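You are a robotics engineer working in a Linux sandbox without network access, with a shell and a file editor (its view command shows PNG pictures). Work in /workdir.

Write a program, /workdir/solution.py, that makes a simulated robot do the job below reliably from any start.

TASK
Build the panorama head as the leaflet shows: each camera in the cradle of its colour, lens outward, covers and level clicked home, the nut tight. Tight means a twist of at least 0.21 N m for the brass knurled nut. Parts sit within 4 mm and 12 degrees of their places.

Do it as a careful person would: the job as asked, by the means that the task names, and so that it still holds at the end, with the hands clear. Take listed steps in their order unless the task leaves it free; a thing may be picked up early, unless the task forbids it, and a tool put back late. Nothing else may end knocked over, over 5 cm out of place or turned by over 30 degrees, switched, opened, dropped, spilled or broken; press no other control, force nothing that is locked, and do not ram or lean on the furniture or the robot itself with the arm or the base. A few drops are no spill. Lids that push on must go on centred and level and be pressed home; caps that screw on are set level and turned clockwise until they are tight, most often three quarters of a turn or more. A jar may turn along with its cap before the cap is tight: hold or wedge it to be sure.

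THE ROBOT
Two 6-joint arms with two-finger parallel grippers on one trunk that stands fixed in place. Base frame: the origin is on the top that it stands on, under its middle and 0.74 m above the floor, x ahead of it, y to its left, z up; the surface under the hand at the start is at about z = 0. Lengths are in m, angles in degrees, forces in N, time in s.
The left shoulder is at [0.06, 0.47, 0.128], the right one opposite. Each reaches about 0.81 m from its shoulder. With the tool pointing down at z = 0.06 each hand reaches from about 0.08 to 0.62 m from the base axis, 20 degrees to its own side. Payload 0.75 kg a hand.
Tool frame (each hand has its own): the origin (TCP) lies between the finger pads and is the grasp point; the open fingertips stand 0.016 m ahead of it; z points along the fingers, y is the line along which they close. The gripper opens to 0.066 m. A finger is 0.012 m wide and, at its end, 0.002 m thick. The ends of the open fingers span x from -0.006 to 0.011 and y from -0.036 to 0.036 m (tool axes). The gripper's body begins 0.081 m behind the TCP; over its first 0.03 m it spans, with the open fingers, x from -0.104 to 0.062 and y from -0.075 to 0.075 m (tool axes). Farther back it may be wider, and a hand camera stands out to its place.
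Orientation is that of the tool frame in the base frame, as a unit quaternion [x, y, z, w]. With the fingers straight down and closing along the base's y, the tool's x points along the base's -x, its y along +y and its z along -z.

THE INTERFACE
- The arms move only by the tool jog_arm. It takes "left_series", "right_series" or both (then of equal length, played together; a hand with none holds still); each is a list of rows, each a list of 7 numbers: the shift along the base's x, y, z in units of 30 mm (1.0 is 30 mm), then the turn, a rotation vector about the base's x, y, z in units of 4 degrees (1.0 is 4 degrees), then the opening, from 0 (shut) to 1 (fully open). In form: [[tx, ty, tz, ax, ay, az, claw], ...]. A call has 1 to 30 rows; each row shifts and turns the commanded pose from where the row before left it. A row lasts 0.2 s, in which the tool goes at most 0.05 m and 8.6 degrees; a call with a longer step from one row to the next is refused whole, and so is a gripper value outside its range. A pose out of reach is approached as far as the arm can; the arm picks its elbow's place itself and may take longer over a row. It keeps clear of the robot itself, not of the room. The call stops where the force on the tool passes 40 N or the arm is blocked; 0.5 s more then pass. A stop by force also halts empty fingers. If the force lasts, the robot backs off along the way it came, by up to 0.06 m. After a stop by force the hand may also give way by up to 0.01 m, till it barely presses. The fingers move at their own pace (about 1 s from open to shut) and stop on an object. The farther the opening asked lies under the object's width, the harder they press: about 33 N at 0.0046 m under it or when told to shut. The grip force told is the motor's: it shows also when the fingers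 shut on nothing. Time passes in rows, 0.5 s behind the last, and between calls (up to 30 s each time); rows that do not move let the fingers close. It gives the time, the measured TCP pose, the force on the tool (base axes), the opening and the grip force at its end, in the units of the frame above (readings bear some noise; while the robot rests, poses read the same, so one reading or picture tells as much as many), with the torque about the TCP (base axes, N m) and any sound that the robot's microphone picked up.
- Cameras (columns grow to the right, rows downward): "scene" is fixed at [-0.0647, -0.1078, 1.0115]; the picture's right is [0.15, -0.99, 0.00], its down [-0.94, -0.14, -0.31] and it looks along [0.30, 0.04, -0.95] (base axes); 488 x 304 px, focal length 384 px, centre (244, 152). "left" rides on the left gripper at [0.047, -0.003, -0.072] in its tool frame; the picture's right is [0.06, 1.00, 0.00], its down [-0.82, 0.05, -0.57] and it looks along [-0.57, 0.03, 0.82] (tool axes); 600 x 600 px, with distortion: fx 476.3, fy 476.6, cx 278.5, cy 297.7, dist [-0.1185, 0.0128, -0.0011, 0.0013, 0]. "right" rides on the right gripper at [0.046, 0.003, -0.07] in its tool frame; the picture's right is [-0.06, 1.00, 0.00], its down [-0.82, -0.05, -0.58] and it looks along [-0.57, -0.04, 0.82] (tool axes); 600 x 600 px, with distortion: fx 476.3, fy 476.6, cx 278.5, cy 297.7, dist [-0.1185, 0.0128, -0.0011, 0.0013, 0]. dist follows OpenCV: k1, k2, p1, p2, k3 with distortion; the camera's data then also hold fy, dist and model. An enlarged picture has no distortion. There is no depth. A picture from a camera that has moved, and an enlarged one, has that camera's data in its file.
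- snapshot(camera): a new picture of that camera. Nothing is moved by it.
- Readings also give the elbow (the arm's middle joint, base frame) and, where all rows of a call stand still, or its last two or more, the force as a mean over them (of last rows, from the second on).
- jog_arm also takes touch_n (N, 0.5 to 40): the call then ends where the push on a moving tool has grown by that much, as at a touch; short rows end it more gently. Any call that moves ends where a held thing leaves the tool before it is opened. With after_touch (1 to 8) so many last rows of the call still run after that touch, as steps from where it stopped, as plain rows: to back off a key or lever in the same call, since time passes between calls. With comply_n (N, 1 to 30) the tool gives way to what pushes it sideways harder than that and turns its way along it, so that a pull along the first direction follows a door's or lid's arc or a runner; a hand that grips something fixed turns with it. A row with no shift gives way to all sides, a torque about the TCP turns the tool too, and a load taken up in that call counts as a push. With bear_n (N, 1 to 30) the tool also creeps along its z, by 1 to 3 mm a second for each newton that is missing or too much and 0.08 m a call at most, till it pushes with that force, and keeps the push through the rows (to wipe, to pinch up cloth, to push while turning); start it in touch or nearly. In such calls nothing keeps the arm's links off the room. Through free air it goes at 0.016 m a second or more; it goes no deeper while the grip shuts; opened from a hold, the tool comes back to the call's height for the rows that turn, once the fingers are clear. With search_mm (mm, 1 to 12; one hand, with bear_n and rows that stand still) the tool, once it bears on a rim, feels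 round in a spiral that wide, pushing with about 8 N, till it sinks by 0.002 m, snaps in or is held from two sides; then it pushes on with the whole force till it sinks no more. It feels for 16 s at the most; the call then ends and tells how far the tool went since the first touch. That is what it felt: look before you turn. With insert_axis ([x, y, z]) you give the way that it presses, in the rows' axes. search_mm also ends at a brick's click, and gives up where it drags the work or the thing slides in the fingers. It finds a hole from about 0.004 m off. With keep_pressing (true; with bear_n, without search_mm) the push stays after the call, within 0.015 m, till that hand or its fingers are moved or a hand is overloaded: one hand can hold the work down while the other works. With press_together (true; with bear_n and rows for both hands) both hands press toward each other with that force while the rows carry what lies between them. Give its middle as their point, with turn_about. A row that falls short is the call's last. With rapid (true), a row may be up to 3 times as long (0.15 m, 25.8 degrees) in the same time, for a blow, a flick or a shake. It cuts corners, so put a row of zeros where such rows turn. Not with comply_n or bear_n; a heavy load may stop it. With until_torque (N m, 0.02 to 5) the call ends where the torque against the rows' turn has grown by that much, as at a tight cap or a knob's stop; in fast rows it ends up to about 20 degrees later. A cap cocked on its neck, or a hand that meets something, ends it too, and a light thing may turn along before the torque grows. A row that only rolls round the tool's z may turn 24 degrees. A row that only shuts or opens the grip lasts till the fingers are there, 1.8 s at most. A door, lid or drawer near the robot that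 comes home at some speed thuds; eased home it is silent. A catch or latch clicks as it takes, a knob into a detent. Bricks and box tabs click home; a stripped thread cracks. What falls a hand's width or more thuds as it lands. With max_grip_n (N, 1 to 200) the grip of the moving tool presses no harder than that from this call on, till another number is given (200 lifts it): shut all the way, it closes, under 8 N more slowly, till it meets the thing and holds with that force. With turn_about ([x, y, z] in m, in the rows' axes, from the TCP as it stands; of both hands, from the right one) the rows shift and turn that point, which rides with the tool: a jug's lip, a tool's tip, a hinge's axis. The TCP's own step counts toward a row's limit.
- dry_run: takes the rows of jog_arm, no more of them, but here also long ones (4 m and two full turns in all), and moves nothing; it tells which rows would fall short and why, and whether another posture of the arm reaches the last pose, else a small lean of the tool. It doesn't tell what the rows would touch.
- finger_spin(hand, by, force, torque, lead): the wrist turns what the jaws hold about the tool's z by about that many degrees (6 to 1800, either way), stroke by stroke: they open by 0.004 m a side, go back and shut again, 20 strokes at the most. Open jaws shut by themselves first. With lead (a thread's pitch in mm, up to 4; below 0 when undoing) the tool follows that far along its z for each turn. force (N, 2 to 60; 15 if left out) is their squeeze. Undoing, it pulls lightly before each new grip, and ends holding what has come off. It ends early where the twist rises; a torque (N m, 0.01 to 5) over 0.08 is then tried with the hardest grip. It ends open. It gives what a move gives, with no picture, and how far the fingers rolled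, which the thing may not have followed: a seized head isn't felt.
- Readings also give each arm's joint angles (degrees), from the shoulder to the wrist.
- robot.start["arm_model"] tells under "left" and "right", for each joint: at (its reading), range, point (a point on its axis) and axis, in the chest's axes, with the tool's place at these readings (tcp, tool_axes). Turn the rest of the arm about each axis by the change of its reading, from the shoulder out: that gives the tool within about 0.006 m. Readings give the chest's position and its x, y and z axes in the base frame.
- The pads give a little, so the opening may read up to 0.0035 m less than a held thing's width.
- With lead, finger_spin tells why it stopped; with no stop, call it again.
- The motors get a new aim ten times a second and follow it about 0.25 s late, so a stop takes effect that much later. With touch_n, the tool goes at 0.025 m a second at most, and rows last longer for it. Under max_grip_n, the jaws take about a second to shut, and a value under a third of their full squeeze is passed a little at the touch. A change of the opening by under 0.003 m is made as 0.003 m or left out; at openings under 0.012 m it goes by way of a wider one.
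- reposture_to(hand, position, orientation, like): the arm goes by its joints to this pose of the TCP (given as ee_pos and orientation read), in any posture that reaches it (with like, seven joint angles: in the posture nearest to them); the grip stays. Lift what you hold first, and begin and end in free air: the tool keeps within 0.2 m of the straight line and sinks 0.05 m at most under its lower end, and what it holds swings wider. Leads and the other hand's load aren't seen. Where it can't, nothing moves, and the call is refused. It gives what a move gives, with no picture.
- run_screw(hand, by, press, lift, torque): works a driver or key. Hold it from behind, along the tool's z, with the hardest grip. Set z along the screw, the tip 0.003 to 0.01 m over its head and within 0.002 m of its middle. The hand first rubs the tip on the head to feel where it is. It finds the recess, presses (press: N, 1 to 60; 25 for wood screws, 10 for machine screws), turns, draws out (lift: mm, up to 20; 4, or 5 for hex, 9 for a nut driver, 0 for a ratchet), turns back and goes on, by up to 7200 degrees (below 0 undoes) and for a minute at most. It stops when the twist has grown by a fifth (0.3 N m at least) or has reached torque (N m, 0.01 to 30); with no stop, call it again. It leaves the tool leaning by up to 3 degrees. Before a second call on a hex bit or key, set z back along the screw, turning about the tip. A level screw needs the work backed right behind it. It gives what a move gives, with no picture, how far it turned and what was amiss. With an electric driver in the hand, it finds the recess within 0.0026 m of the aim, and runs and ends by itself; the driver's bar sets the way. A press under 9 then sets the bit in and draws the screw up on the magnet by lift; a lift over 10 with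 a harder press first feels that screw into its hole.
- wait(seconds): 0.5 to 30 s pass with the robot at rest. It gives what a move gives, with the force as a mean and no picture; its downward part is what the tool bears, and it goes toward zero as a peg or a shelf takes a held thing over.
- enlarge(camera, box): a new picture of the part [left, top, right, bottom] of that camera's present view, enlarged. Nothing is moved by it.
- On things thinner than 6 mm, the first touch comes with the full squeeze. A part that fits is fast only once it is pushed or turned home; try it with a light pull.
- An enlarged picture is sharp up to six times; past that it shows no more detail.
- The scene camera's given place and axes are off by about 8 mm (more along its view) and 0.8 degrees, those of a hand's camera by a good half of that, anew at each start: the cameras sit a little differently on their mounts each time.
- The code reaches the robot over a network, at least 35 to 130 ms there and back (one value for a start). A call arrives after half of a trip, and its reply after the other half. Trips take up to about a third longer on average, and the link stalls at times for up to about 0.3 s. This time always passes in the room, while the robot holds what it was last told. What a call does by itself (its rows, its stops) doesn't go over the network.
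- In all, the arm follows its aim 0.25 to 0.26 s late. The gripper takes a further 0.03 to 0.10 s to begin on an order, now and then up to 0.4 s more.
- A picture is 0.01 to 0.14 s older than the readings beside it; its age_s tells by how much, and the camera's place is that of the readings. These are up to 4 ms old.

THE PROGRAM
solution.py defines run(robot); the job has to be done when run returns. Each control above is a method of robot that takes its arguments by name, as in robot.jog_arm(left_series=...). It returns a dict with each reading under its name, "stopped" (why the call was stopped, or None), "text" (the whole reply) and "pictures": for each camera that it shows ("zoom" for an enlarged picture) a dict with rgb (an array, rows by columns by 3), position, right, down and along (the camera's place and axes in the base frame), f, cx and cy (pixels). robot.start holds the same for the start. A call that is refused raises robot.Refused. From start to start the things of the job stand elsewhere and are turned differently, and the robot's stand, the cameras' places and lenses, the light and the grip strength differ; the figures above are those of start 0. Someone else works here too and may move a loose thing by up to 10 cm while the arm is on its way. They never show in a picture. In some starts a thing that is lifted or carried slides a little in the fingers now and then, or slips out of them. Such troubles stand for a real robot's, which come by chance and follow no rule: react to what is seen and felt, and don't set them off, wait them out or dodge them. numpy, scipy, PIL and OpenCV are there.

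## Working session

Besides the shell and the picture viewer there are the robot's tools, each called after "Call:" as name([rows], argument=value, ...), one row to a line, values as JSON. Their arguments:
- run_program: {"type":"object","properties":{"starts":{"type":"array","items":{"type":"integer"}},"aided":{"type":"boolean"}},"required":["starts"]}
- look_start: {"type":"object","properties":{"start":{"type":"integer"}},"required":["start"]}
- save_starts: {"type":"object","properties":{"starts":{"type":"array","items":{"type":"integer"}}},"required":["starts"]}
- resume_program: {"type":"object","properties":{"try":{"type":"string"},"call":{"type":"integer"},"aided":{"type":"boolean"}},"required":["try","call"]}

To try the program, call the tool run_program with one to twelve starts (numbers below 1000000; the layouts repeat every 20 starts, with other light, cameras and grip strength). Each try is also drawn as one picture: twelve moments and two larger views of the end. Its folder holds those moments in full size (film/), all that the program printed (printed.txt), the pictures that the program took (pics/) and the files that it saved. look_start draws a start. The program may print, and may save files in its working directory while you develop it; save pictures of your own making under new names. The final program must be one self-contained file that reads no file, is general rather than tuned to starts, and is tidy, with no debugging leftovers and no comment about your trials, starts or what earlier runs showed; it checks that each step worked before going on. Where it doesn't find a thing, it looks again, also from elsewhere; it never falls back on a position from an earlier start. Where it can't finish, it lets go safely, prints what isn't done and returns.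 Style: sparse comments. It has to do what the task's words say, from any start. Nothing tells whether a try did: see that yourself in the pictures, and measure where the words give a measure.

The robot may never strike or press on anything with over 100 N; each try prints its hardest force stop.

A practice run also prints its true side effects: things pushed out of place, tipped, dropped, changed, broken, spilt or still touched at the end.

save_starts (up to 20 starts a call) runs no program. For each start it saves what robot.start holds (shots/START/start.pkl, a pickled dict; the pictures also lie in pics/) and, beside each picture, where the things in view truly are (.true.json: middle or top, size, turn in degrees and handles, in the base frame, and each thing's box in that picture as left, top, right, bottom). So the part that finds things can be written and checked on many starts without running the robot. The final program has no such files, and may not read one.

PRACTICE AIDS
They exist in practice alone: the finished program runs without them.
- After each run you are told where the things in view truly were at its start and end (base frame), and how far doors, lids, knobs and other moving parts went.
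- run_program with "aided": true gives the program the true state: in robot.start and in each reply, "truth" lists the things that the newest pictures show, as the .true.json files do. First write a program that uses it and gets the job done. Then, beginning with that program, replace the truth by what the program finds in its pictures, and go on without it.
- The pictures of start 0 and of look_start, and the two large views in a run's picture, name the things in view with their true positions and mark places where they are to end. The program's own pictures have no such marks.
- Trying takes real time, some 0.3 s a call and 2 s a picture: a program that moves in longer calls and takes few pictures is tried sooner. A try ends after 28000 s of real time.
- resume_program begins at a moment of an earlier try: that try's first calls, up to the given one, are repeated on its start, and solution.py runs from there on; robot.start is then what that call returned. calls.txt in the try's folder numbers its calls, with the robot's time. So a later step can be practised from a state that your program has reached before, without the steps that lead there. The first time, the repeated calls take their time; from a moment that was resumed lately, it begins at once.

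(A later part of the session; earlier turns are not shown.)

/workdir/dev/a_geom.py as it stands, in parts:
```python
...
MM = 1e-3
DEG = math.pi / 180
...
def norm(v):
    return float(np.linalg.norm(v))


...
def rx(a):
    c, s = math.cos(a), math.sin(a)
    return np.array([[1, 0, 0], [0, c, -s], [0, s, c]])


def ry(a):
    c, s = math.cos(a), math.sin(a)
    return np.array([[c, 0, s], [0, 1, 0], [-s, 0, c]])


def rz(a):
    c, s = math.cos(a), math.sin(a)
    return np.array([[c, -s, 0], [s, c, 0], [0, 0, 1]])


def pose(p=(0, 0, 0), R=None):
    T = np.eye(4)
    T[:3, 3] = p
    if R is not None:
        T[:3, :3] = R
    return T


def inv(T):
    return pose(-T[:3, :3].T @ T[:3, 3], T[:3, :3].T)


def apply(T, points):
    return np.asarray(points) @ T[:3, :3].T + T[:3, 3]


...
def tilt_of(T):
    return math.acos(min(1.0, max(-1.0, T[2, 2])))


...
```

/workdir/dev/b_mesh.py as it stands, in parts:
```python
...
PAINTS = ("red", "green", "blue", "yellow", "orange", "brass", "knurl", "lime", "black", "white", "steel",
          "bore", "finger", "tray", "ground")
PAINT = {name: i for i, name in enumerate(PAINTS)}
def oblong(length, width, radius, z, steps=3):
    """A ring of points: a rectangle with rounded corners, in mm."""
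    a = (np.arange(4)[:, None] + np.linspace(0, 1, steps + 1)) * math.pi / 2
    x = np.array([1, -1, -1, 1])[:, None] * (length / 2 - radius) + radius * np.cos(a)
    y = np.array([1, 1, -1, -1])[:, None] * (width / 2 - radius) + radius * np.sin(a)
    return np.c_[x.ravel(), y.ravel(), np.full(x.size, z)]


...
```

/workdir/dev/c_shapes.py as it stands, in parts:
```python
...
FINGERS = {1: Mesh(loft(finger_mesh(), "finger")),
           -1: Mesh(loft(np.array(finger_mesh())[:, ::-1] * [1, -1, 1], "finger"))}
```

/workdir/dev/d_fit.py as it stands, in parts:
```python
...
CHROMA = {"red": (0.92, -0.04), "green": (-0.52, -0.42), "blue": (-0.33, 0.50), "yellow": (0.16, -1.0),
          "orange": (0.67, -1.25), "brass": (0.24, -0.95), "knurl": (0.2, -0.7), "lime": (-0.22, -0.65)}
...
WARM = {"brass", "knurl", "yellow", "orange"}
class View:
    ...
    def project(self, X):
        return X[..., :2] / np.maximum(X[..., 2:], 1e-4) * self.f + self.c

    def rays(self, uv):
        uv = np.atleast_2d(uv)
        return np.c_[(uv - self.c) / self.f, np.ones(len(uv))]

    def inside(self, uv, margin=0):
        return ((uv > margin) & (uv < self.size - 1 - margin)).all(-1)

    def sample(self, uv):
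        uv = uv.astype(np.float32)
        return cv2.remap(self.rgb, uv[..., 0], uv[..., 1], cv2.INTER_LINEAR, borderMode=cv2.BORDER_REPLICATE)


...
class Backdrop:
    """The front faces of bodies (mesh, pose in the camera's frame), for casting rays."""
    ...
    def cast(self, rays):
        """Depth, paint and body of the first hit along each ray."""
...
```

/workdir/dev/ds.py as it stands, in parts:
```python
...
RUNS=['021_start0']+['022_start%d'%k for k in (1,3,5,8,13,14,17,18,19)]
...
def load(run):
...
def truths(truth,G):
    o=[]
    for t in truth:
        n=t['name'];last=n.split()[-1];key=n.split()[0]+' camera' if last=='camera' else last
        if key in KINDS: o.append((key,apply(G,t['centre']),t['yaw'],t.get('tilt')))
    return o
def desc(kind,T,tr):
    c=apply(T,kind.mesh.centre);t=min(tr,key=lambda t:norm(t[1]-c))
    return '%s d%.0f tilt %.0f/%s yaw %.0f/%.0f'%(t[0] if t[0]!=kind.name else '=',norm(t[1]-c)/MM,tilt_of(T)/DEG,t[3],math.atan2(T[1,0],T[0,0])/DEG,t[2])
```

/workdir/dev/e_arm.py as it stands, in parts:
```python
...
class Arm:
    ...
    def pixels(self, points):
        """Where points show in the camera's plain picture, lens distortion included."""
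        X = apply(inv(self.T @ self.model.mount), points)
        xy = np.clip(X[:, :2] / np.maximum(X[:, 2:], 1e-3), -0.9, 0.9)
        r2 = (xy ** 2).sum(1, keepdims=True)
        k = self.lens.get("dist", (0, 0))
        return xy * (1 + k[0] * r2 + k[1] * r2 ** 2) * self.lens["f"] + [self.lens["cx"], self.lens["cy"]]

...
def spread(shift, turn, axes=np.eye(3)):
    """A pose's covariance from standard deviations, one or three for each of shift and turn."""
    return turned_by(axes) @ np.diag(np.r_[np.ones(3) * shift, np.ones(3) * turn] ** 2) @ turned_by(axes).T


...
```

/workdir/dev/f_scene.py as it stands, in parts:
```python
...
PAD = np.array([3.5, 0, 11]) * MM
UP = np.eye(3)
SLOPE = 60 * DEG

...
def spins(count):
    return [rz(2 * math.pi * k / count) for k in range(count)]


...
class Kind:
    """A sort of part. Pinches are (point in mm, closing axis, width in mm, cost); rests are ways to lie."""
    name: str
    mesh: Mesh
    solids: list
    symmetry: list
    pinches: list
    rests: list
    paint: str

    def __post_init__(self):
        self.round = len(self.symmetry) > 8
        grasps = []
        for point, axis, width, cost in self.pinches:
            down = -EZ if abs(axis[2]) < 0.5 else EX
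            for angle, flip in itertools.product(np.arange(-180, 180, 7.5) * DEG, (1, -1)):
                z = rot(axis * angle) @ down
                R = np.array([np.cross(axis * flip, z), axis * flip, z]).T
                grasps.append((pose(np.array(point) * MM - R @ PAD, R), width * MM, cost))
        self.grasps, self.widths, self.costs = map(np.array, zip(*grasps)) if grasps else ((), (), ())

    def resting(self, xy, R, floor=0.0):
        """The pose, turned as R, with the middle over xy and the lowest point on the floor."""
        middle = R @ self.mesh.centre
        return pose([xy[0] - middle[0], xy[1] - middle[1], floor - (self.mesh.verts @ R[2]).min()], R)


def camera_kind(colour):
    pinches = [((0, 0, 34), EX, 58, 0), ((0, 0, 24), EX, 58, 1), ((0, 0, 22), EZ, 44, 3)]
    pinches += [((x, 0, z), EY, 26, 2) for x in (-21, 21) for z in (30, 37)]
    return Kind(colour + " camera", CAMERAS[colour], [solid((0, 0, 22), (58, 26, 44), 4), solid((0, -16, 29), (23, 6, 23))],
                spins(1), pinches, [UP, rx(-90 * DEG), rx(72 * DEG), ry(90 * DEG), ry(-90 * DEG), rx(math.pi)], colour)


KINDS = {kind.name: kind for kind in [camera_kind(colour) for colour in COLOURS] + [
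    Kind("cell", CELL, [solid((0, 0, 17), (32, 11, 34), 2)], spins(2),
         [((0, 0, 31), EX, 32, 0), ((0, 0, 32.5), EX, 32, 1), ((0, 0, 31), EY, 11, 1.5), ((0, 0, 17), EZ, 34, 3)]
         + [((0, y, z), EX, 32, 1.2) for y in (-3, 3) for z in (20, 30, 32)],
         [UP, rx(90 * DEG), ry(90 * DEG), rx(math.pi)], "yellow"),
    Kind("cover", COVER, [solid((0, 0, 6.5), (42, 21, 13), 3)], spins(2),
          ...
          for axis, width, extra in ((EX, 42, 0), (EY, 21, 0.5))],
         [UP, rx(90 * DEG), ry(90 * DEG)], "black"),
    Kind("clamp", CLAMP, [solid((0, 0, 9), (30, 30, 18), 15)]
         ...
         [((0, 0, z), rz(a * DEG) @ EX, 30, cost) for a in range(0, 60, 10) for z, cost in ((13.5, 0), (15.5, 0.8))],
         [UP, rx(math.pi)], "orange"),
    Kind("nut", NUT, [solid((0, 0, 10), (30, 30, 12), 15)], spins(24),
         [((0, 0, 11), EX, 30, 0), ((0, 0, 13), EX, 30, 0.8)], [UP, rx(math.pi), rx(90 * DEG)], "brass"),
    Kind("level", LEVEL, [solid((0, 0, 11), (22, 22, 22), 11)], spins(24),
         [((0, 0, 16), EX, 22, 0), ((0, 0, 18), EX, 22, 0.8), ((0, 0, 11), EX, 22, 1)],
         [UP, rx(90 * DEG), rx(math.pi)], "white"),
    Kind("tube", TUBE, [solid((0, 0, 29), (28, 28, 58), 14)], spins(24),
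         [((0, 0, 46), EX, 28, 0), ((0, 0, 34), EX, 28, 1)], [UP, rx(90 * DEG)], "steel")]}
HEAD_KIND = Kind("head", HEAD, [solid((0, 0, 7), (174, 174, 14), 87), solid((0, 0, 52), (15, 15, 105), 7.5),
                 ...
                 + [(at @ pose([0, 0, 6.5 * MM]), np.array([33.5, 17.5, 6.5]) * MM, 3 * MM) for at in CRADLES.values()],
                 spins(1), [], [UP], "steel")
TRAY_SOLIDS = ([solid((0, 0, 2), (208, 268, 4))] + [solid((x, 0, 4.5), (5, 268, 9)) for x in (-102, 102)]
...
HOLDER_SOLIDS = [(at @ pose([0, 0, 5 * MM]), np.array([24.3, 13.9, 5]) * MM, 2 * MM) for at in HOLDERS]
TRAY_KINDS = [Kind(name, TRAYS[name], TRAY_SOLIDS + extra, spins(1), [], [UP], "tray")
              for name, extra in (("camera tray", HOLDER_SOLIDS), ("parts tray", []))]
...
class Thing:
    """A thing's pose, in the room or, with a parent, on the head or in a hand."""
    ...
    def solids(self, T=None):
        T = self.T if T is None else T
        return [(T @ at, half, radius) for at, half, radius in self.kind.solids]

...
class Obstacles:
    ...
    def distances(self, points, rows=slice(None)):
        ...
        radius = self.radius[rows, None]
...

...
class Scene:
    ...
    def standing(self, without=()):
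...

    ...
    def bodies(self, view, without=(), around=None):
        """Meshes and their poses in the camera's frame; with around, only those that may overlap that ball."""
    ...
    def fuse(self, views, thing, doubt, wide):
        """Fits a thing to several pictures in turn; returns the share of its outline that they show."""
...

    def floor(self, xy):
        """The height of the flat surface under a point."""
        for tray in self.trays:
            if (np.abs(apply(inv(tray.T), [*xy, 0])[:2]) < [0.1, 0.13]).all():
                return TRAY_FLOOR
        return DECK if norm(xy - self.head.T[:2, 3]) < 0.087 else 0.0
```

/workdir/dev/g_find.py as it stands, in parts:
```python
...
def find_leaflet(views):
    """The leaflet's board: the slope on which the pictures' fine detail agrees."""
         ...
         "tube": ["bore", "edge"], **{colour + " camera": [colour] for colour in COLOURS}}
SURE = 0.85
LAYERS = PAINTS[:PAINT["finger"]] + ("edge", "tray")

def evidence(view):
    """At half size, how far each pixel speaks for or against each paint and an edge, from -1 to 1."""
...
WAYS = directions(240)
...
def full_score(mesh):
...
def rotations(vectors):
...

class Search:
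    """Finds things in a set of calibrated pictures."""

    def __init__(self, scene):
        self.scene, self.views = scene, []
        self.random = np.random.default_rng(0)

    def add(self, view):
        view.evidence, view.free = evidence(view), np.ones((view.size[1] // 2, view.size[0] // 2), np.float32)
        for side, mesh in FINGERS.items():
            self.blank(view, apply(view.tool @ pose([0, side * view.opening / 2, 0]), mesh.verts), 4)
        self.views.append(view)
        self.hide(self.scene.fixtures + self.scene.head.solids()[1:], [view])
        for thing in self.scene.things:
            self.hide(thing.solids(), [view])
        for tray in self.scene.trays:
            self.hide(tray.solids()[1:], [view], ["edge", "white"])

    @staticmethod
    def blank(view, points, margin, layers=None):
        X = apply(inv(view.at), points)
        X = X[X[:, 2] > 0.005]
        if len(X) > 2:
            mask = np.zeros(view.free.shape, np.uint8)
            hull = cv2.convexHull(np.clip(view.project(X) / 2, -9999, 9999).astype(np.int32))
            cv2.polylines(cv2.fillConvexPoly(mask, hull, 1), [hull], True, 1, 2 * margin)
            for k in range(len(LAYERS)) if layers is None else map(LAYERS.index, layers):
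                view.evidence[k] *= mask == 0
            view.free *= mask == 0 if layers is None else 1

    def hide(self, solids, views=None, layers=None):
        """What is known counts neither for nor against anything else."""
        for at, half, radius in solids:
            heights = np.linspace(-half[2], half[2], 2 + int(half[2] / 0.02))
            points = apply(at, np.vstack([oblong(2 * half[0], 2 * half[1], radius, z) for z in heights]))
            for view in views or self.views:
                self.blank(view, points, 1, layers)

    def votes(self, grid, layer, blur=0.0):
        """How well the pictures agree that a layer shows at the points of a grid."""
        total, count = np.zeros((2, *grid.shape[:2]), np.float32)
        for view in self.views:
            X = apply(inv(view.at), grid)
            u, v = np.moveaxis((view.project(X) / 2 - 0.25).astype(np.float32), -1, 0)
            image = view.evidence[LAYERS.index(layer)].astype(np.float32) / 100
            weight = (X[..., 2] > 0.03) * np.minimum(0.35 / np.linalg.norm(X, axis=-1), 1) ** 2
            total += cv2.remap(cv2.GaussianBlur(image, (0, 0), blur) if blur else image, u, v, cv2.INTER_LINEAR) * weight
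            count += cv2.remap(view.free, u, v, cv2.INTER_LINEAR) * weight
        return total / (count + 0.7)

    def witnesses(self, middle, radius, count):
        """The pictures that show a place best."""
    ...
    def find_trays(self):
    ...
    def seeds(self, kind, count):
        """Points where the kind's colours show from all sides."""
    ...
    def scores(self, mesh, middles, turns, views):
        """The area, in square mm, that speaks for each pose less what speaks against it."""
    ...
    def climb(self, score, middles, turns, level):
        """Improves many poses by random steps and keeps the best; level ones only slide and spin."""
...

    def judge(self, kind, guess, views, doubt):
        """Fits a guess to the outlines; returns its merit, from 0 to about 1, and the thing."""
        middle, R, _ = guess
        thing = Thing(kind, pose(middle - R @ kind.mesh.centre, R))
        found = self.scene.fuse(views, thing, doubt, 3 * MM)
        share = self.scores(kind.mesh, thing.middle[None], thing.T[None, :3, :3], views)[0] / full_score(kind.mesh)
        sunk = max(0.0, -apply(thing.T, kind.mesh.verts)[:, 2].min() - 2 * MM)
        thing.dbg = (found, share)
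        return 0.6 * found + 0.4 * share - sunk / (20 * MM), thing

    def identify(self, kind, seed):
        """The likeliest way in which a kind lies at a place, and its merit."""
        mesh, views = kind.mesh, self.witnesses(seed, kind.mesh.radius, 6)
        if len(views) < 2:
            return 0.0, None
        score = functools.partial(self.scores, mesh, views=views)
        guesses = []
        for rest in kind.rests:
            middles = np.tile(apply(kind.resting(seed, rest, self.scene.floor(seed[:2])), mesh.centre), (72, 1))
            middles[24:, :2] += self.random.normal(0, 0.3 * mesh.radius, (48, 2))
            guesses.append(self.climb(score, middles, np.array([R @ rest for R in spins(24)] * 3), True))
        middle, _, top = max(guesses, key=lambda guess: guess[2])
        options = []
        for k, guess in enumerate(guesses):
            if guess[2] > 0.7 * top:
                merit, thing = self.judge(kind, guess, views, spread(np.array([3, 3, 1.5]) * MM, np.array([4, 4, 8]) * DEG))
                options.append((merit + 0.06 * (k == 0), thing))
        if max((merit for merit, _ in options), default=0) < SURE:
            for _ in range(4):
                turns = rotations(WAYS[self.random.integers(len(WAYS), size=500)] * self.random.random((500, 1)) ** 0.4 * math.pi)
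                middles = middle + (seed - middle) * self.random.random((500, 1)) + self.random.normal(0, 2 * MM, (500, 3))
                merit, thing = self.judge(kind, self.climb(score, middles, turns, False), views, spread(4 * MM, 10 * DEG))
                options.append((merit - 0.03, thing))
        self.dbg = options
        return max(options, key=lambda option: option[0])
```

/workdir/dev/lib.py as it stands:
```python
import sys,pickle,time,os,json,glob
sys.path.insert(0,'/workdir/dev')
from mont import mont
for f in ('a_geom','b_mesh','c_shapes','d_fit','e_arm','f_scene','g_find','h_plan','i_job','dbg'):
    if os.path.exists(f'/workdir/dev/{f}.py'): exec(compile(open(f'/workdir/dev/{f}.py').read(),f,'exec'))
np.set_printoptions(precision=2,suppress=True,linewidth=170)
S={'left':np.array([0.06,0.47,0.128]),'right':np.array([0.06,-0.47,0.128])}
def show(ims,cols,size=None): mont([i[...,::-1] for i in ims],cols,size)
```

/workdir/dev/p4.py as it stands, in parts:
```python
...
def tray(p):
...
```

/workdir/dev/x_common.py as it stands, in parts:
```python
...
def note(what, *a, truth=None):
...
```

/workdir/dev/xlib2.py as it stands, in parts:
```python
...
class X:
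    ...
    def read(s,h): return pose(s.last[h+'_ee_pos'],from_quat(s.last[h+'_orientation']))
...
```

```bash
cd /workdir/dev && cat t8.py t9.py; ls ../runs; cat ../runs/018*/printed.txt | tail -32 | cut -c1-200; cat ../runs/020*/printed.txt | tail -42 | cut -c1-170
```

```text
def nut_truth(robot):
    t = [t for t in robot.truth if 'nut' in t['name']]
    return (t[0]['centre'], t[0]['yaw'], t[0]['tilt'], t[0]['foot_top_z']) if t else None


def roll(arm, by, **options):
    n = int(abs(by) / 20) + 1
    return arm.jog([np.r_[0, 0, 0, arm.aim[:3, 2] * by * DEG / n]] * n + [STILL] * 2, **options)


def run(robot):
    robot = Recorder(robot); job = restore(robot, '016_start2', 101)
    try:
        KINDS['nut'].grasps[:, :3, 3] += KINDS['nut'].grasps[:, :3, 0] * 3.2 * MM
        KINDS['nut'].costs += 20 * (1 + KINDS['nut'].grasps[:, 2, 2]) * 100
        arm, nut = job.do(job.steps[-1]); point = nut.local[:3, 3]
        print('local', nut.local[:3, 3] / MM, np.degrees(arm.q))
        def tell(what): print(what, 'q5 %.1f z %.1f' % (arm.q[5] / DEG, nut.T[2, 3] / MM), 'lead %.2f' % (arm.slack[5] / DEG), arm.force, 'M %.2f' % arm.moment[2], '%.1f' % (arm.opening / MM), nut_truth(robot), said(arm))
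        for f in (4, 4):
            arm.bear(-f * EZ, point); tell('borne')
        checkpoint(job)
        for stroke in range(2):
            for k in range(8):
                roll(arm, 39); tell('roll')
                if k % 3 == 2: arm.bear(-4 * EZ, point); tell('borne')
            checkpoint(job)
            if stroke == 0:
                arm.bear(-1 * EZ, point); arm.grip(42 * MM); tell('open'); roll(arm, -312); tell('back'); keep(arm.look()); arm.grip(0, GRIP); tell('shut')
    finally:
        dump(values=[a.model.values for a in job.arms], G=CTX.get('G'))


def nut_truth(robot):
    t = [t for t in robot.truth if 'nut' in t['name']]
    return (t[0]['yaw'], t[0]['tilt'], t[0]['foot_top_z'], [t['yaw'] for t in robot.truth if 'head' in t['name']]) if t else None


def roll(arm, by, **options):
    n = int(abs(by) / 20) + 1
    return arm.jog([np.r_[0, 0, 0, arm.aim[:3, 2] * by * DEG / n]] * n + [STILL] * 3, **options)


def run(robot):
    robot = Recorder(robot); job = restore(robot, '019_start2', 224)
    try:
        arm = job.arms[1]; nut = job.held(arm); point = nut.local[:3, 3]
        def tell(what): print(what, 'q5 %.1f z %.1f' % (arm.q[5] / DEG, nut.T[2, 3] / MM), 'lead %.2f' % (arm.slack[5] / DEG), 'M %.2f' % (arm.moment @ arm.T[:3, 2]), '%.1f' % (arm.opening / MM), nut_truth(robot), said(arm))
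        keep(arm.look())
        goal = pose(job.scene.head.T[:3, 3] + [0, 0, 110 * MM], arm.T[:3, :3]); arm.line(goal); print(arm.settle(goal, PAD * EZ))
        arm.grip(0, GRIP); tell('shut')
        for k in range(40):
            roll(arm, 8); tell('r')
            if abs(arm.moment[2]) > 0.12: break
        checkpoint(job)
        for k in range(12):
            roll(arm, 4); tell('t')
        arm.grip(0, 200); tell('hard')
        for k in range(14):
            roll(arm, 5); tell('t')
        arm.grip(42 * MM); tell('open')
    finally:
        dump(values=[a.model.values for a in job.arms], G=CTX.get('G'))
002_start4
003_start10
004_start10
005_start1
005_start10
006_start10
007_start10
008_start13
008_start3
008_start6
009_start0
009_start14
010_start2
011_start2
012_start2
013_start27
013_start3
014_start2
015_start2
016_start2
017_start2
018_start2
019_start2
020_start2
021_start0
021_start18
022_start1
022_start13
022_start14
022_start17
022_start18
022_start19
022_start3
022_start5
022_start8
  22 aimed 0.5 20.2mm
  26 aimed 1.0 14.1mm [ -0.1   0.4  14.1   0.2   0.7 -72. ] | true-est [-1.4 -1.  -1. ] tilt 1 z [0.103, 0.12]
  27 entered 15.3mm [  0.5  -0.5  15.3   0.1   0.5 -72. ] [-3.7 -5.8 -1.5] | true-est [-1.  -1.2 -0.2] tilt 1 z [0.104, 0.121]
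local [ 1.3 -0.6 20.4] [  57.3   41.8   45.6   -0.4   88.  -154.3]
borne q5 -154.3 z 104.3 lead -0.01 [0.7 1.9 3.3] M 0.01 29.2 ([0.368, -0.002, 0.112], 122.0, 1, [0.103, 0.12]) []
borne q5 -154.3 z 101.3 lead 0.02 [4.  6.5 4.7] M -0.01 29.2 ([0.367, -0.001, 0.109], 123.0, 5, [0.1, 0.119]) []
checkpoint 130
roll q5 -115.6 z 101.3 lead 0.34 [-1.3 -1.1 -2.7] M 0.05 29.2 ([0.367, 0.0, 0.109], 84.0, 6, [0.099, 0.119]) []
roll q5 -76.4 z 101.4 lead 0.12 [-0.9  0.1 -2.6] M 0.00 29.2 ([0.367, 0.0, 0.109], 45.0, 5, [0.1, 0.119]) []
roll q5 -37.6 z 100.3 lead 0.35 [4.8 7.3 1.8] M 0.01 29.2 ([0.367, -0.001, 0.108], 6.0, 3, [0.099, 0.117]) []
borne q5 -37.5 z 100.0 lead -0.16 [2.7 3.7 3.1] M 0.05 29.2 ([0.367, -0.001, 0.108], 6.0, 3, [0.099, 0.117]) []
roll q5 1.3 z 97.4 lead 0.13 [-0.3 -1.4 -1.4] M 0.08 29.2 ([0.368, 0.0, 0.105], -36.0, 0, [0.097, 0.113]) []
roll q5 40.3 z 97.1 lead 0.13 [2.6 3.4 3.1] M 0.06 29.2 ([0.368, 0.0, 0.105], -75.0, 0, [0.097, 0.113]) []
roll q5 79.0 z 97.0 lead 0.39 [4.4 5.8 5.2] M 0.04 29.4 ([0.368, 0.0, 0.105], -114.0, 0, [0.097, 0.113]) []
borne q5 79.2 z 96.9 lead -0.17 [3.9 5.7 9.9] M 0.01 29.4 ([0.368, 0.0, 0.105], -114.0, 0, [0.097, 0.113]) []
roll q5 117.9 z 96.9 lead 0.06 [1.3 0.  2.2] M 0.03 29.4 ([0.368, 0.0, 0.105], -153.0, 0, [0.097, 0.113]) []
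roll q5 156.7 z 96.9 lead 0.29 [0.5 0.5 1.7] M 0.07 29.4 ([0.368, 0.0, 0.105], 167.0, 0, [0.097, 0.113]) []
checkpoint 140
open q5 156.7 z 96.9 lead -0.02 [ 1.1  2.2 -0.5] M 0.01 42.3 ([0.368, 0.0, 0.105], 167.0, 0, [0.097, 0.113]) []
back q5 -154.8 z 94.7 lead -0.47 [4.1 6.7 2. ] M -0.03 42.3 ([0.368, 0.0, 0.105], 167.0, 0, [0.097, 0.113]) []
shut q5 -155.3 z 94.8 lead 0.04 [ 1.   1.4 -0.3] M 0.01 28.5 ([0.368, 0.0, 0.105], 167.0, 0, [0.097, 0.113]) []
roll q5 -116.5 z 95.0 lead 0.19 [-2.6 -2.9 -2.5] M 0.03 28.8 ([0.368, 0.0, 0.104], 129.0, 0, [0.096, 0.112]) []
roll q5 -77.4 z 95.0 lead 0.11 [1.6 2.4 1.3] M 0.07 28.8 ([0.368, 0.0, 0.104], 91.0, 0, [0.096, 0.112]) []
roll q5 -38.6 z 95.0 lead 0.35 [1.7 2.9 0.8] M 0.03 28.8 ([0.368, 0.0, 0.104], 51.0, 0, [0.096, 0.112]) []
borne q5 -38.6 z 94.8 lead -0.06 [-0.   0.2  4.9] M -0.03 28.8 ([0.368, 0.0, 0.104], 51.0, 0, [0.096, 0.112]) []
roll q5 -0.0 z 94.6 lead 0.40 [4.  4.8 9.7] M 0.04 28.5 ([0.368, 0.0, 0.104], 13.0, 0, [0.096, 0.112]) []
roll q5 39.0 z 94.1 lead 0.39 [-2.2 -4.3  0.8] M 0.08 28.5 ([0.368, 0.0, 0.104], -25.0, 0, [0.096, 0.112]) []
roll q5 77.9 z 93.6 lead 0.46 [-1.8 -3.9  1.2] M 0.02 28.5 ([0.368, 0.0, 0.104], -64.0, 0, [0.096, 0.112]) []
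borne q5 77.9 z 93.6 lead -0.01 [ 3.6  5.8 12.4] M 0.03 28.5 ([0.368, 0.0, 0.104], -64.0, 0, [0.096, 0.112]) []
roll q5 116.7 z 93.3 lead 0.25 [0.5 0.3 6. ] M 0.00 28.5 ([0.368, 0.0, 0.104], -103.0, 0, [0.096, 0.112]) []
roll q5 155.4 z 93.2 lead 0.52 [-3.8 -5.   2.2] M 0.05 28.5 ([0.368, 0.0, 0.103], -142.0, 0, [0.095, 0.111]) []
checkpoint 155
r q5 -98.8 z 92.7 lead 0.25 M -0.04 28.5 (48.0, 0, [0.09, 0.106], [-90.0]) []
r q5 -90.8 z 92.7 lead 0.17 M -0.02 28.5 (40.0, 0, [0.09, 0.106], [-90.0]) []
r q5 -82.8 z 92.3 lead 0.23 M -0.10 28.5 (33.0, 0, [0.09, 0.106], [-90.0]) []
r q5 -74.8 z 92.2 lead 0.18 M -0.08 28.5 (25.0, 0, [0.09, 0.106], [-90.0]) []
r q5 -67.0 z 92.1 lead 0.40 M -0.09 28.5 (17.0, 0, [0.09, 0.106], [-90.0]) []
r q5 -58.7 z 91.6 lead 0.11 M -0.07 28.5 (10.0, 0, [0.09, 0.106], [-90.0]) []
r q5 -50.7 z 91.6 lead 0.11 M -0.09 28.5 (3.0, 0, [0.09, 0.106], [-90.0]) []
r q5 -42.8 z 91.5 lead 0.27 M -0.06 28.5 (-4.0, 0, [0.09, 0.106], [-90.0]) []
r q5 -34.8 z 91.4 lead 0.23 M -0.04 28.5 (-12.0, 0, [0.09, 0.106], [-90.0]) []
r q5 -26.6 z 91.3 lead 0.03 M -0.05 28.5 (-19.0, 0, [0.09, 0.106], [-90.0]) []
r q5 -18.9 z 91.3 lead 0.35 M -0.07 28.5 (-25.0, 0, [0.09, 0.106], [-90.0]) []
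r q5 -10.8 z 90.2 lead 0.20 M -0.06 28.8 (-31.0, 0, [0.09, 0.106], [-90.0]) []
r q5 -3.4 z 90.1 lead 0.79 M -0.21 28.8 (-38.0, 0, [0.09, 0.106], [-90.0]) []
checkpoint 253
t q5 0.6 z 90.1 lead 0.79 M -0.25 28.8 (-42.0, 0, [0.09, 0.106], [-90.0]) []
t q5 4.3 z 90.1 lead 1.09 M -0.29 29.0 (-45.0, 0, [0.09, 0.106], [-90.0]) []
t q5 8.3 z 89.9 lead 1.16 M -0.37 29.0 (-46.0, 0, [0.09, 0.106], [-90.0]) []
t q5 12.3 z 89.9 lead 1.13 M -0.28 29.2 (-47.0, 0, [0.09, 0.106], [-90.0]) []
t q5 16.0 z 89.9 lead 1.46 M -0.42 29.2 (-49.0, 0, [0.09, 0.106], [-90.0]) []
t q5 20.6 z 89.7 lead 0.85 M -0.27 29.0 (-49.0, 0, [0.09, 0.106], [-90.0]) []
t q5 26.0 z 89.7 lead -0.59 M 0.09 28.8 (-49.0, 0, [0.09, 0.106], [-90.0]) []
t q5 29.6 z 89.7 lead -0.18 M -0.04 28.5 (-49.0, 0, [0.09, 0.106], [-90.0]) []
t q5 33.3 z 89.7 lead 0.11 M -0.11 28.5 (-49.0, 0, [0.09, 0.106], [-90.0]) []
t q5 36.5 z 89.8 lead 0.94 M -0.29 28.5 (-49.0, 0, [0.09, 0.106], [-90.0]) []
t q5 40.7 z 89.9 lead 0.68 M -0.19 29.0 (-49.0, 0, [0.09, 0.106], [-90.0]) []
t q5 45.0 z 89.8 lead 0.41 M -0.19 29.2 (-49.0, 0, [0.09, 0.106], [-90.0]) []
hard q5 45.0 z 89.8 lead 0.41 M -0.12 29.0 (-49.0, 0, [0.09, 0.106], [-90.0]) []
t q5 49.5 z 89.9 lead 0.94 M -0.27 29.0 (-49.0, 0, [0.09, 0.106], [-90.0]) []
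t q5 54.8 z 90.0 lead 0.62 M -0.20 29.0 (-49.0, 0, [0.09, 0.106], [-90.0]) []
t q5 60.1 z 90.0 lead 0.35 M -0.14 28.5 (-49.0, 0, [0.09, 0.106], [-90.0]) []
t q5 64.1 z 90.0 lead 1.27 M -0.36 28.3 (-50.0, 0, [0.09, 0.106], [-90.0]) []
t q5 68.6 z 90.2 lead 1.80 M -0.48 28.5 (-50.0, 0, [0.09, 0.106], [-90.0]) []
t q5 73.9 z 90.1 lead 1.52 M -0.41 29.0 (-52.0, 0, [0.09, 0.106], [-90.0]) []
t q5 79.2 z 89.9 lead 1.21 M -0.43 29.2 (-52.0, 0, [0.09, 0.106], [-90.0]) []
t q5 84.5 z 89.7 lead 0.89 M -0.31 29.2 (-52.0, 0, [0.09, 0.106], [-90.0]) []
t q5 89.8 z 89.5 lead 0.57 M -0.22 29.0 (-52.0, 0, [0.09, 0.106], [-90.0]) []
t q5 94.6 z 89.5 lead 0.81 M -0.26 28.8 (-52.0, 0, [0.09, 0.106], [-90.0]) []
t q5 98.6 z 89.5 lead 1.78 M -0.49 28.8 (-52.0, 0, [0.09, 0.106], [-90.0]) []
t q5 103.6 z 89.5 lead 1.85 M -0.48 29.0 (-53.0, 0, [0.09, 0.106], [-90.0]) []
t q5 109.0 z 89.4 lead 1.42 M -0.40 29.2 (-53.0, 0, [0.09, 0.106], [-90.0]) []
t q5 114.7 z 89.5 lead 0.74 M -0.29 29.2 (-53.0, 0, [0.09, 0.106], [-90.0]) []
open q5 115.6 z 92.2 lead -0.21 M -0.02 42.3 (-53.0, 0, [0.09, 0.106], [-90.0]) []
```

```bash
cd /workdir/dev && python - <<'E'
s=open('g_find.py').read()
a=s.index("class Search:");b=s.index("    def votes(self")
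s=s[:a]+'''class Search:
    """Finds things in a set of calibrated pictures."""

    def __init__(self, scene, views):
        self.scene, self.views = scene, views
        self.random = np.random.default_rng(len(views))
        fixtures = [apply(at, np.vstack([oblong(2 * half[0], 2 * half[1], radius, z) for z in np.linspace(-half[2], half[2], 25)]))
                    for at, half, radius in scene.fixtures]
        for view in views:
            fingers = [apply(view.tool @ pose([0, side * view.opening / 2, 0]), mesh.verts) for side, mesh in FINGERS.items()]
            view.free = (self.cover(view, fingers + fixtures, 4) == 0).astype(np.float32)
            view.evidence = evidence(view) * (view.free > 0)

    @staticmethod
    def cover(view, hulls, margin):
        """A mask, at half size, of the hulls of sets of points."""
        mask, eye = np.zeros(view.size[::-1] // 2, np.uint8), inv(view.at)
        for points in hulls:
            X = apply(eye, points)
            X = X[X[:, 2] > 0.005]
            if len(X) > 2:
                cv2.fillConvexPoly(mask, cv2.convexHull(np.clip(view.project(X) / 2, -9999, 9999).astype(np.int32)), 1)
        return cv2.dilate(mask, np.ones((2 * margin + 1, 2 * margin + 1)))

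    def hide(self, thing):
        """A known thing may hide any other, and its own colours and edges speak for no other."""
        mesh, T = thing.kind.mesh, thing.T
        corners = apply(T, mesh.verts)[mesh.tris]
        floor = np.isin(mesh.labels, [PAINT["steel"], PAINT["tray"]]) & (corners[:, 0, 2] < 0.02) & (mesh.normals[:, 2] > 0.99)
        for view in self.views:
            shown = (mesh.normals @ apply(inv(T), view.at[:3, 3]) > mesh.levels) & ~floor
            for label in set(mesh.labels[shown]):
                mask = self.cover(view, corners[shown & (mesh.labels == label)], 1) > 0
                own = {PAINTS[label], "edge", "bore", "white"} | (WARM if PAINTS[label] in WARM else set())
                own |= {"black"} if PAINTS[label] not in ("white", "tray") else set()
                view.evidence[:, mask] = np.maximum(view.evidence[:, mask], 0) * [[layer not in own] for layer in LAYERS]

'''+s[b:]
s=s.replace('''    def votes(self, grid, layer, blur=0.0):''','''    def votes(self, grid, layer):''').replace("cv2.GaussianBlur(image, (0, 0), blur) if blur else image","image")
s=s.replace('''        for tray in self.scene.trays:
            self.hide(tray.solids()[1:], None, ["edge", "white"])
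''','')
a=s.index("    def judge(self")
s=s[:a]+'''    def judge(self, kind, guess, views, doubt):
        """Fits a guess to the outlines; returns its merit, from 0 to about 1, and the thing."""
        middle, R, _ = guess
        thing = Thing(kind, pose(middle - R @ kind.mesh.centre, R))
        found = self.scene.fuse(views, thing, doubt, 3 * MM)
        share = self.scores(kind.mesh, thing.middle[None], thing.T[None, :3, :3], views)[0] / full_score(kind.mesh)
        sunk = max(0.0, -apply(thing.T, kind.mesh.verts)[:, 2].min() - 2 * MM)
        thing.dbg = (found, share)
        return 0.65 * found + 0.35 * min(share, 1) - max(0.0, 0.55 - found) - sunk / (20 * MM), thing

    def identify(self, kind, seed):
        """The likeliest way in which a kind lies at a place, and its merit."""
        mesh, views = kind.mesh, self.witnesses(seed, kind.mesh.radius, 6)
        if len(views) < 2:
            return 0.0, None
        score = functools.partial(self.scores, mesh, views=views)
        guesses = []
        for rest in kind.rests:
            middles = np.tile(apply(kind.resting(seed, rest, self.scene.floor(seed[:2])), mesh.centre), (72, 1))
            middles[24:, :2] += self.random.normal(0, 0.3 * mesh.radius, (48, 2))
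            guesses.append(self.climb(score, middles, np.array([R @ rest for R in spins(24)] * 3), True))
        top = max(guesses, key=lambda guess: guess[2])
        options = []
        for k, guess in enumerate(guesses):
            if guess is top or guess[2] > 0.7 * top[2]:
                merit, thing = self.judge(kind, guess, views, spread(np.array([3, 3, 0.4]) * MM, np.array([0.5, 0.5, 8]) * DEG))
                options.append((merit + 0.04, thing))
        if max(merit for merit, _ in options) < 0.92:
            loose = [top]
            for _ in range(3):
                turns = rotations(WAYS[self.random.integers(len(WAYS), size=500)] * self.random.random((500, 1)) ** 0.4 * math.pi)
                middles = top[0] + (seed - top[0]) * self.random.random((500, 1)) + self.random.normal(0, 2 * MM, (500, 3))
                loose.append(self.climb(score, middles, turns, False))
            options += [self.judge(kind, guess, views, spread(4 * MM, 10 * DEG)) for guess in loose]
        self.dbg = options
        return max(((merit - 0.06 * (tilt_of(thing.T) > 150 * DEG), thing) for merit, thing in options), key=lambda option: option[0])

    def taken(self, point):
        parts = [s for thing in self.scene.things for s in thing.solids()]
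        return bool(parts) and Obstacles(parts).distances(point[None]).min() < 2 * MM

    def find(self, kind, count, least):
        """Adds up to so many things of a kind to the scene; returns where doubtful ones may lie."""
        doubtful = []
        for seed in self.seeds(kind, 2 * count + 4):
            merit, thing = (0.0, None) if count == 0 or self.taken(seed) else self.identify(kind, seed)
            if thing: note("candidate", kind.name, merit, thing.middle / MM, tilt_of(thing.T) / DEG, thing.dbg)
            if merit > 0.72:
                count -= self.accept(thing)
            elif merit > 0.3:
                doubtful.append((merit, thing))
        for merit, thing in sorted(doubtful, key=lambda option: -option[0]):
            if count and merit > least:
                count -= self.accept(thing)
        return [thing.middle for _, thing in doubtful] if count else []

    def accept(self, thing):
        if self.taken(thing.middle):
            return False
        self.scene.things.append(thing)
        self.hide(thing)
        return True

    def confirms(self, thing):
        """Whether a thing is still in its place, as far as the pictures show that place."""
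        views = self.witnesses(thing.middle, thing.kind.mesh.radius, 4)
        before = thing.local
        if len(views) < 2 or self.scene.fuse(views, thing, spread(np.array([3, 3, 1]) * MM, np.array([1, 1, 4]) * DEG)
                                             if thing is not self.scene.head else FLAT, 3 * MM) > 0.55:
            return True
        thing.local = before
        return False
'''
s=s.replace("SURE = 0.85\n","FLAT = spread(np.array([4, 4, 0.5]) * MM, np.array([0.1, 0.1, 3]) * DEG)\n")
open('g_find.py','w').write(s)
s=open('ds.py').read()
s=s.replace("c=apply(T,kind.mesh.centre)","c=apply(T,(kind.mesh.verts.min(0)+kind.mesh.verts.max(0))/2)")
open('ds.py','w').write(s)
E
cat > q5.py <<'E'
from ds import *
import lib
ORDER=['blue camera','green camera','red camera','clamp','cell','nut','cover','level','tube']
C=[];lib.note=lambda *a:C.append(a)
for run in [RUNS[int(k)] for k in sys.argv[1].split(',')]:
    sc,views,G,truth=load(run);tr=truths(truth,G);t0=time.time();C.clear()
    s=Search(sc,views)
    sc.leaflet=find_leaflet(views)[0];s.find_trays()
    for t in sc.standing(): s.hide(t)
    t1=time.time();o=[]
    for kind in map(KINDS.get,ORDER):
        n=3 if kind.name in('cell','cover') else 1
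        s.find(kind,n,0.6);got=[t for t in sc.things if t.kind is kind]
        if len(got)<n: o.append('MISSING '+kind.name)
        for t in got:
            d=desc(kind,t.T,tr).split();e=float(d[-5][1:]);a,b=map(float,d[-3].split('/'))
            if d[0]!='=' or e>(22 if kind.name=='clamp' else 2) or abs(a-b)>3: o.append(kind.name+' '+' '.join(d))
    print(run,'%.0f %.0f'%(t1-t0,time.time()-t1),' '.join('%s%.2f'%(c[1][:3],c[2]) for c in C if c[2]<0.8));print('    ',o)
E
(python q5.py 0,1,2,3,4 > /tmp/a.txt 2>&1 & python q5.py 5,6,7,8,9 > /tmp/b.txt 2>&1; wait; cat /tmp/a.txt /tmp/b.txt)
```

```text
021_start0 4 51 blu0.79 red0.77 cel0.80 cel-0.18 cel0.69 cel0.60 cel0.71 cel-0.17 cel-0.20 lev0.79 tub0.31 tub0.31 tub0.67 tub0.44 tub-0.04 tub0.34 tub0.36 tub0.07 tub0.43 tub0.04 tub0.41 tub-0.04
     []
022_start1 4 30 red0.75 cel-0.03 cel0.67 cel0.71 cel-0.06 cel0.72 tub0.70 tub0.35 tub0.39 tub0.33 tub0.38 tub0.38 tub0.37 tub0.36 tub0.40 tub0.36 tub0.40 tub0.46
     []
022_start3 4 19 blu0.79 gre0.79 red0.79 cel0.78 cel0.76 cel-0.07 cel0.75 lev0.78 tub0.76
     ['cover = d3 tilt 1/0 yaw -46/134']
022_start5 4 24 blu0.80 gre0.77 cel-0.12 cel0.76 cel0.70 cel-0.14 cel0.41 cel-0.10 cel-0.27 lev0.79 tub0.79
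     ['green camera = d5 tilt 0/0 yaw -70/110']
022_start8 4 20 blu0.74 gre0.75 cel0.73 cel0.78 cel-0.08 cel0.78 nut0.78 tub0.74
     ['green camera = d4 tilt 1/0 yaw -87/92', 'cover = d3 tilt 0/0 yaw -43/137']
022_start13 4 44 cel-0.07 cel0.72 cel0.68 cel0.73 cel0.67 cel-0.05 cel0.62 cel0.67 cel-0.01 tub0.76
     []
022_start14 4 27 blu0.77 gre0.79 red0.79 cel0.74 cel0.71 cel-0.08 cel0.73 cel0.71 cel-0.10 cel-0.13 cel-0.45 lev-0.24 lev0.00 lev0.52 lev0.48 lev0.48 tub0.78
     ['blue camera = d7 tilt 1/0 yaw -100/80']
022_start17 4 25 gre0.79 red0.77 cel0.60 cel0.68 cel-0.12 cel-0.17 cel0.74 cel0.63 cel0.68 cel0.64 cel0.68 lev0.73
     ['red camera = d6 tilt 0/0 yaw 77/-102', 'cover = d3 tilt 0/0 yaw -116/64', 'cover = d3 tilt 0/0 yaw -123/57']
022_start18 4 43 blu0.46 blu0.70 blu0.67 blu0.66 blu0.70 blu0.71 red0.76 cel-0.15 cel0.70 cel0.74 cel0.73 cel0.73 lev0.69 lev0.63 lev0.64 lev0.60 lev0.19 lev0.26 lev-0.02 tub0.71 tub0.17 tub0.40 tub0.00 tub0.29 tub0.35 tub0.03 tub-0.09 tub0.09 tub0.04 tub0.03 tub-0.06
     ['tube = d2 tilt 4/0 yaw 127/-90']
022_start19 4 31 red0.72 red0.68 red0.68 red-0.40 red0.72 red0.69 cel0.69 cel-0.13 cel0.62 cel0.68 cel-0.15 cel0.69 cel-0.19 cel0.68 cel0.62 cel-0.17 lev0.80
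     []
```

```bash
cd /workdir/dev && python - <<'E'
s=open('g_find.py').read()
s=s.replace('''        self.dbg = options
        return max(((merit - 0.06 * (tilt_of(thing.T) > 150 * DEG), thing) for merit, thing in options), key=lambda option: option[0])
''','''        merit, best = max(options, key=lambda option: option[0])
        doubt = spread(np.array([2, 2, 0.5]) * MM, np.array([1, 1, 3]) * DEG)
        options = [self.judge(kind, (best.middle, best.T[:3, :3] @ R, 0), views, doubt) for R in [UP] + kind.twins]
        self.dbg = [(m, tilt_of(t.T), t.dbg) for m, t in options]
        return max(((merit - 0.08 * (tilt_of(thing.T) > 150 * DEG), thing) for merit, thing in options), key=lambda option: option[0])
''').replace("thing.middle / MM, tilt_of(thing.T) / DEG, thing.dbg)","thing.middle / MM, tilt_of(thing.T) / DEG, thing.dbg, self.dbg)").replace("if merit > 0.72:","if merit > 0.66:")
open('g_find.py','w').write(s)
s=open('f_scene.py').read()
s=s.replace('''    """A sort of part. Pinches are (point in mm, closing axis, width in mm, cost); rests are ways to lie."""''','''    """A sort of part. Pinches are (point in mm, closing axis, width in mm, cost), rests are ways to lie,
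    and twins are turns about its middle after which it looks much the same."""''')
s=s.replace('''    paint: str

''','''    twins: list
    pad: tuple = tuple(PAD)

''').replace("np.array(point) * MM - R @ PAD, R)","np.array(point) * MM - R @ self.pad, R)")
s=s.replace("ry(-90 * DEG), rx(math.pi)], colour)","ry(-90 * DEG), OVER],\n                [OVER, ry(math.pi), rz(math.pi)])")
s=s.replace('rx(math.pi)], "yellow")','OVER], [OVER])').replace('], "black"),','], []),').replace('[UP, rx(math.pi)], "orange")','[UP, OVER], [])')
s=s.replace('[UP, rx(math.pi), rx(90 * DEG)], "brass")','[UP, OVER, rx(90 * DEG)], [OVER], (0.3 * MM, 0, PAD[2]))').replace('rx(math.pi)], "white")','OVER], [OVER])')
s=s.replace('[UP, rx(90 * DEG)], "steel")','[UP, rx(90 * DEG)], [OVER])').replace('[UP], "steel")','[UP], [])').replace('[UP], "tray")','[UP], [])')
s=s.replace("UP = np.eye(3)\n","UP, OVER = np.eye(3), rx(math.pi)\n")
open('f_scene.py','w').write(s)
E
cat > q7.py <<'E'
from ds import *
for run in [RUNS[int(k)] for k in sys.argv[1].split(',')]:
    sc,views,G,truth=load(run);tr=truths(truth,G)
    s=Search(sc,views);s.find_trays()
    for t in sc.standing(): s.hide(t)
    o=[];done=[]
    for n,c,yaw,tilt in tr:
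        if ('camera' in n or n=='cell') and not tilt and not any(norm(c-d)<0.02 for d in done):
            done.append(c);kind=KINDS[n];R=G[:3,:3]@rz(yaw*DEG);c=c+R@[0,0.003*('camera' in n),0];w=s.witnesses(c,kind.mesh.radius,6)
            r=[s.judge(kind,(c,R@F,0),w,spread(np.array([2, 2, 0.5]) * MM, np.array([1, 1, 3]) * DEG))[1].dbg for F in [UP]+kind.twins]
            o.append(n[:3]+' '+' '.join('%+d/%+d'%tuple(100*(np.array(x)-r[0])) for x in r[1:]))
    print(run,' | '.join(o))
E
(python q7.py 0,1,2,3,4 > /tmp/a.txt 2>&1 & python q7.py 5,6,7,8,9 > /tmp/b.txt 2>&1; wait; cat /tmp/a.txt /tmp/b.txt)
```

```text
021_start0 cel -23/-18 | blu -9/-22 -4/-12 -4/-13 | gre -20/-21 -13/-9 -19/-20 | cel -4/-8 | red -8/-16 -7/+0 -2/-5
022_start1 cel +0/-12 | blu -12/-6 -3/-3 -20/-9 | gre -15/-13 -9/-7 -17/-12 | cel +0/-10 | red -11/-15 -10/-1 +2/-8
022_start3 cel -10/-27 | blu +0/-7 -1/-4 -13/-5 | cel -1/-15 | gre +0/-3 -2/-4 -2/-4 | cel -17/-23 | red -12/-13 -6/-2 -12/-13
022_start5 cel -28/-27 | blu -14/-2 -12/-1 -22/-6 | cel -12/-21 | gre -4/-12 -1/-11 +3/+1 | cel +0/-18 | red -16/-16 -9/-5 -10/-11
022_start8 cel -9/-21 | blu -5/-25 -5/-8 +3/-9 | cel -20/-15 | gre -4/-6 -1/-4 +2/-5 | cel -18/-9 | red -5/-9 -5/-4 +3/-4
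022_start13 cel -4/-1 | blu -11/-7 -2/-7 -16/-8 | cel -5/-13 | gre -1/-15 -2/-9 +0/-15 | cel +3/-6 | red -9/-11 -10/-6 -8/-2
022_start14 cel -9/-24 | blu -20/-8 -12/-4 -11/-3 | cel -5/-19 | gre -4/-3 -6/-2 -7/-7 | cel -3/-9 | red -4/-10 -8/-3 +0/-6
022_start17 cel -5/-18 | blu -17/-11 -1/-9 -13/-14 | cel +9/-2 | gre -14/-10 -9/-4 -14/-6 | cel -4/-15 | red -16/-3 -2/-3 -2/+1
022_start18 cel -9/-20 | cel -5/-20 | gre -17/-16 -12/-8 -22/-17 | cel -4/-11 | red -12/-13 -5/-13 -8/-19
022_start19 cel -6/-11 | blu -14/-6 -9/-2 -11/-9 | cel -7/-10 | gre -18/-12 -9/-2 -16/-15 | cel +4/-2 | red -3/-5 -1/+0 -4/-8
```

```bash
cd /workdir/dev && python - <<'E'
s=open('f_scene.py').read()
s=s.replace('''    def floor(self, xy):''','''    def colouring(self, views, thing):
        """How much colour the pictures show where the thing, as it lies, is coloured, for each of its pixels."""
        mesh, total, count = thing.kind.mesh, 0.0, 1
        for view in views:
            T = inv(view.at) @ thing.T
            corners = view.project(apply(T, mesh.verts))
            uv = np.dstack(np.meshgrid(*np.linspace(corners.min(0), corners.max(0), 56).T))
            others = self.bodies(view, [thing], (thing.middle, mesh.radius))
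            _, paints, body = Backdrop([(mesh, T)] + others).cast(view.rays(uv.reshape(-1, 2)))
            own = (body == 0) & view.inside(uv).ravel()
            if own.sum() > 100:
                rgb, paints = view.sample(uv).reshape(-1, 3)[own], paints[own]
                paint = next((PAINTS[k] for k in mesh.labels if PAINTS[k] in CHROMA), "red")
                logs, chroma = np.log(rgb + 10), np.array(CHROMA[paint])
                colour = np.clip((logs[:, ::2] - logs[:, 1:2]) @ chroma / (chroma @ chroma), 0, 1.1) - 0.55
                dark = np.clip(3 - 5 * rgb.max(1) / np.percentile(rgb.max(1), 85), -1, 1)
                total += colour[(paints == PAINT[paint]) | (paints == PAINT["bore"])].sum() + 0.5 * dark[paints == PAINT["bore"]].sum()
                count += own.sum()
        return total / count

    def floor(self, xy):''')
open('f_scene.py','w').write(s)
s=open('q7.py').read()
s=s.replace("[1].dbg for F in [UP]+kind.twins]","[1] for F in [UP]+kind.twins];r=[(t.dbg[0],sc.colouring(w,t)) for t in r]")
open('q7.py','w').write(s)
E
(python q7.py 0,1,2,3,4 > /tmp/a.txt 2>&1 & python q7.py 5,6,7,8,9 > /tmp/b.txt 2>&1; wait; cat /tmp/a.txt /tmp/b.txt)
```

```text
021_start0 cel -23/-3 | blu -9/-10 -4/-7 -4/-3 | gre -20/-10 -13/-6 -19/-5 | cel -4/+0 | red -8/-6 -7/-2 -2/-3
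022_start1 cel +0/+0 | blu -12/-6 -3/-6 -20/-1 | gre -15/-7 -9/-6 -17/-2 | cel +0/+0 | red -11/-9 -10/-6 +2/-1
022_start3 cel -10/-3 | blu +0/-7 -1/-7 -13/-1 | cel -1/-1 | gre +0/-8 -2/-7 -2/-1 | cel -17/-3 | red -12/-9 -6/-7 -12/-3
022_start5 cel -28/-5 | blu -14/-3 -12/-3 -22/-1 | cel -12/-3 | gre -4/-7 -1/-5 +3/+0 | cel +0/+0 | red -16/-7 -9/-5 -10/-2
022_start8 cel -9/-2 | blu -5/-9 -5/-5 +3/-2 | cel -20/-3 | gre -4/-6 -1/-5 +2/+0 | cel -18/-1 | red -5/-10 -5/-6 +3/-2
022_start13 cel -4/+0 | blu -11/-7 -2/-6 -16/-1 | cel -5/+0 | gre -1/-10 -2/-7 +0/-2 | cel +3/+0 | red -9/-8 -10/-6 -8/-1
022_start14 cel -9/-1 | blu -20/-7 -12/-6 -11/+0 | cel -5/-1 | gre -4/-6 -6/-6 -7/-1 | cel -3/+0 | red -4/-9 -8/-7 +0/+0
022_start17 cel -5/-2 | blu -17/-7 -1/-5 -13/-2 | cel +9/+0 | gre -14/-7 -9/-8 -14/-1 | cel -4/-1 | red -16/-7 -2/-5 -2/+0
022_start18 cel -9/-3 | cel -5/-1 | gre -17/-6 -12/-6 -22/-3 | cel -4/+0 | red -12/-8 -5/-6 -8/-3
022_start19 cel -6/-1 | blu -14/-7 -9/-6 -11/+0 | cel -7/-1 | gre -18/-9 -9/-8 -16/-3 | cel +4/+0 | red -3/-6 -1/-5 -4/-1
```

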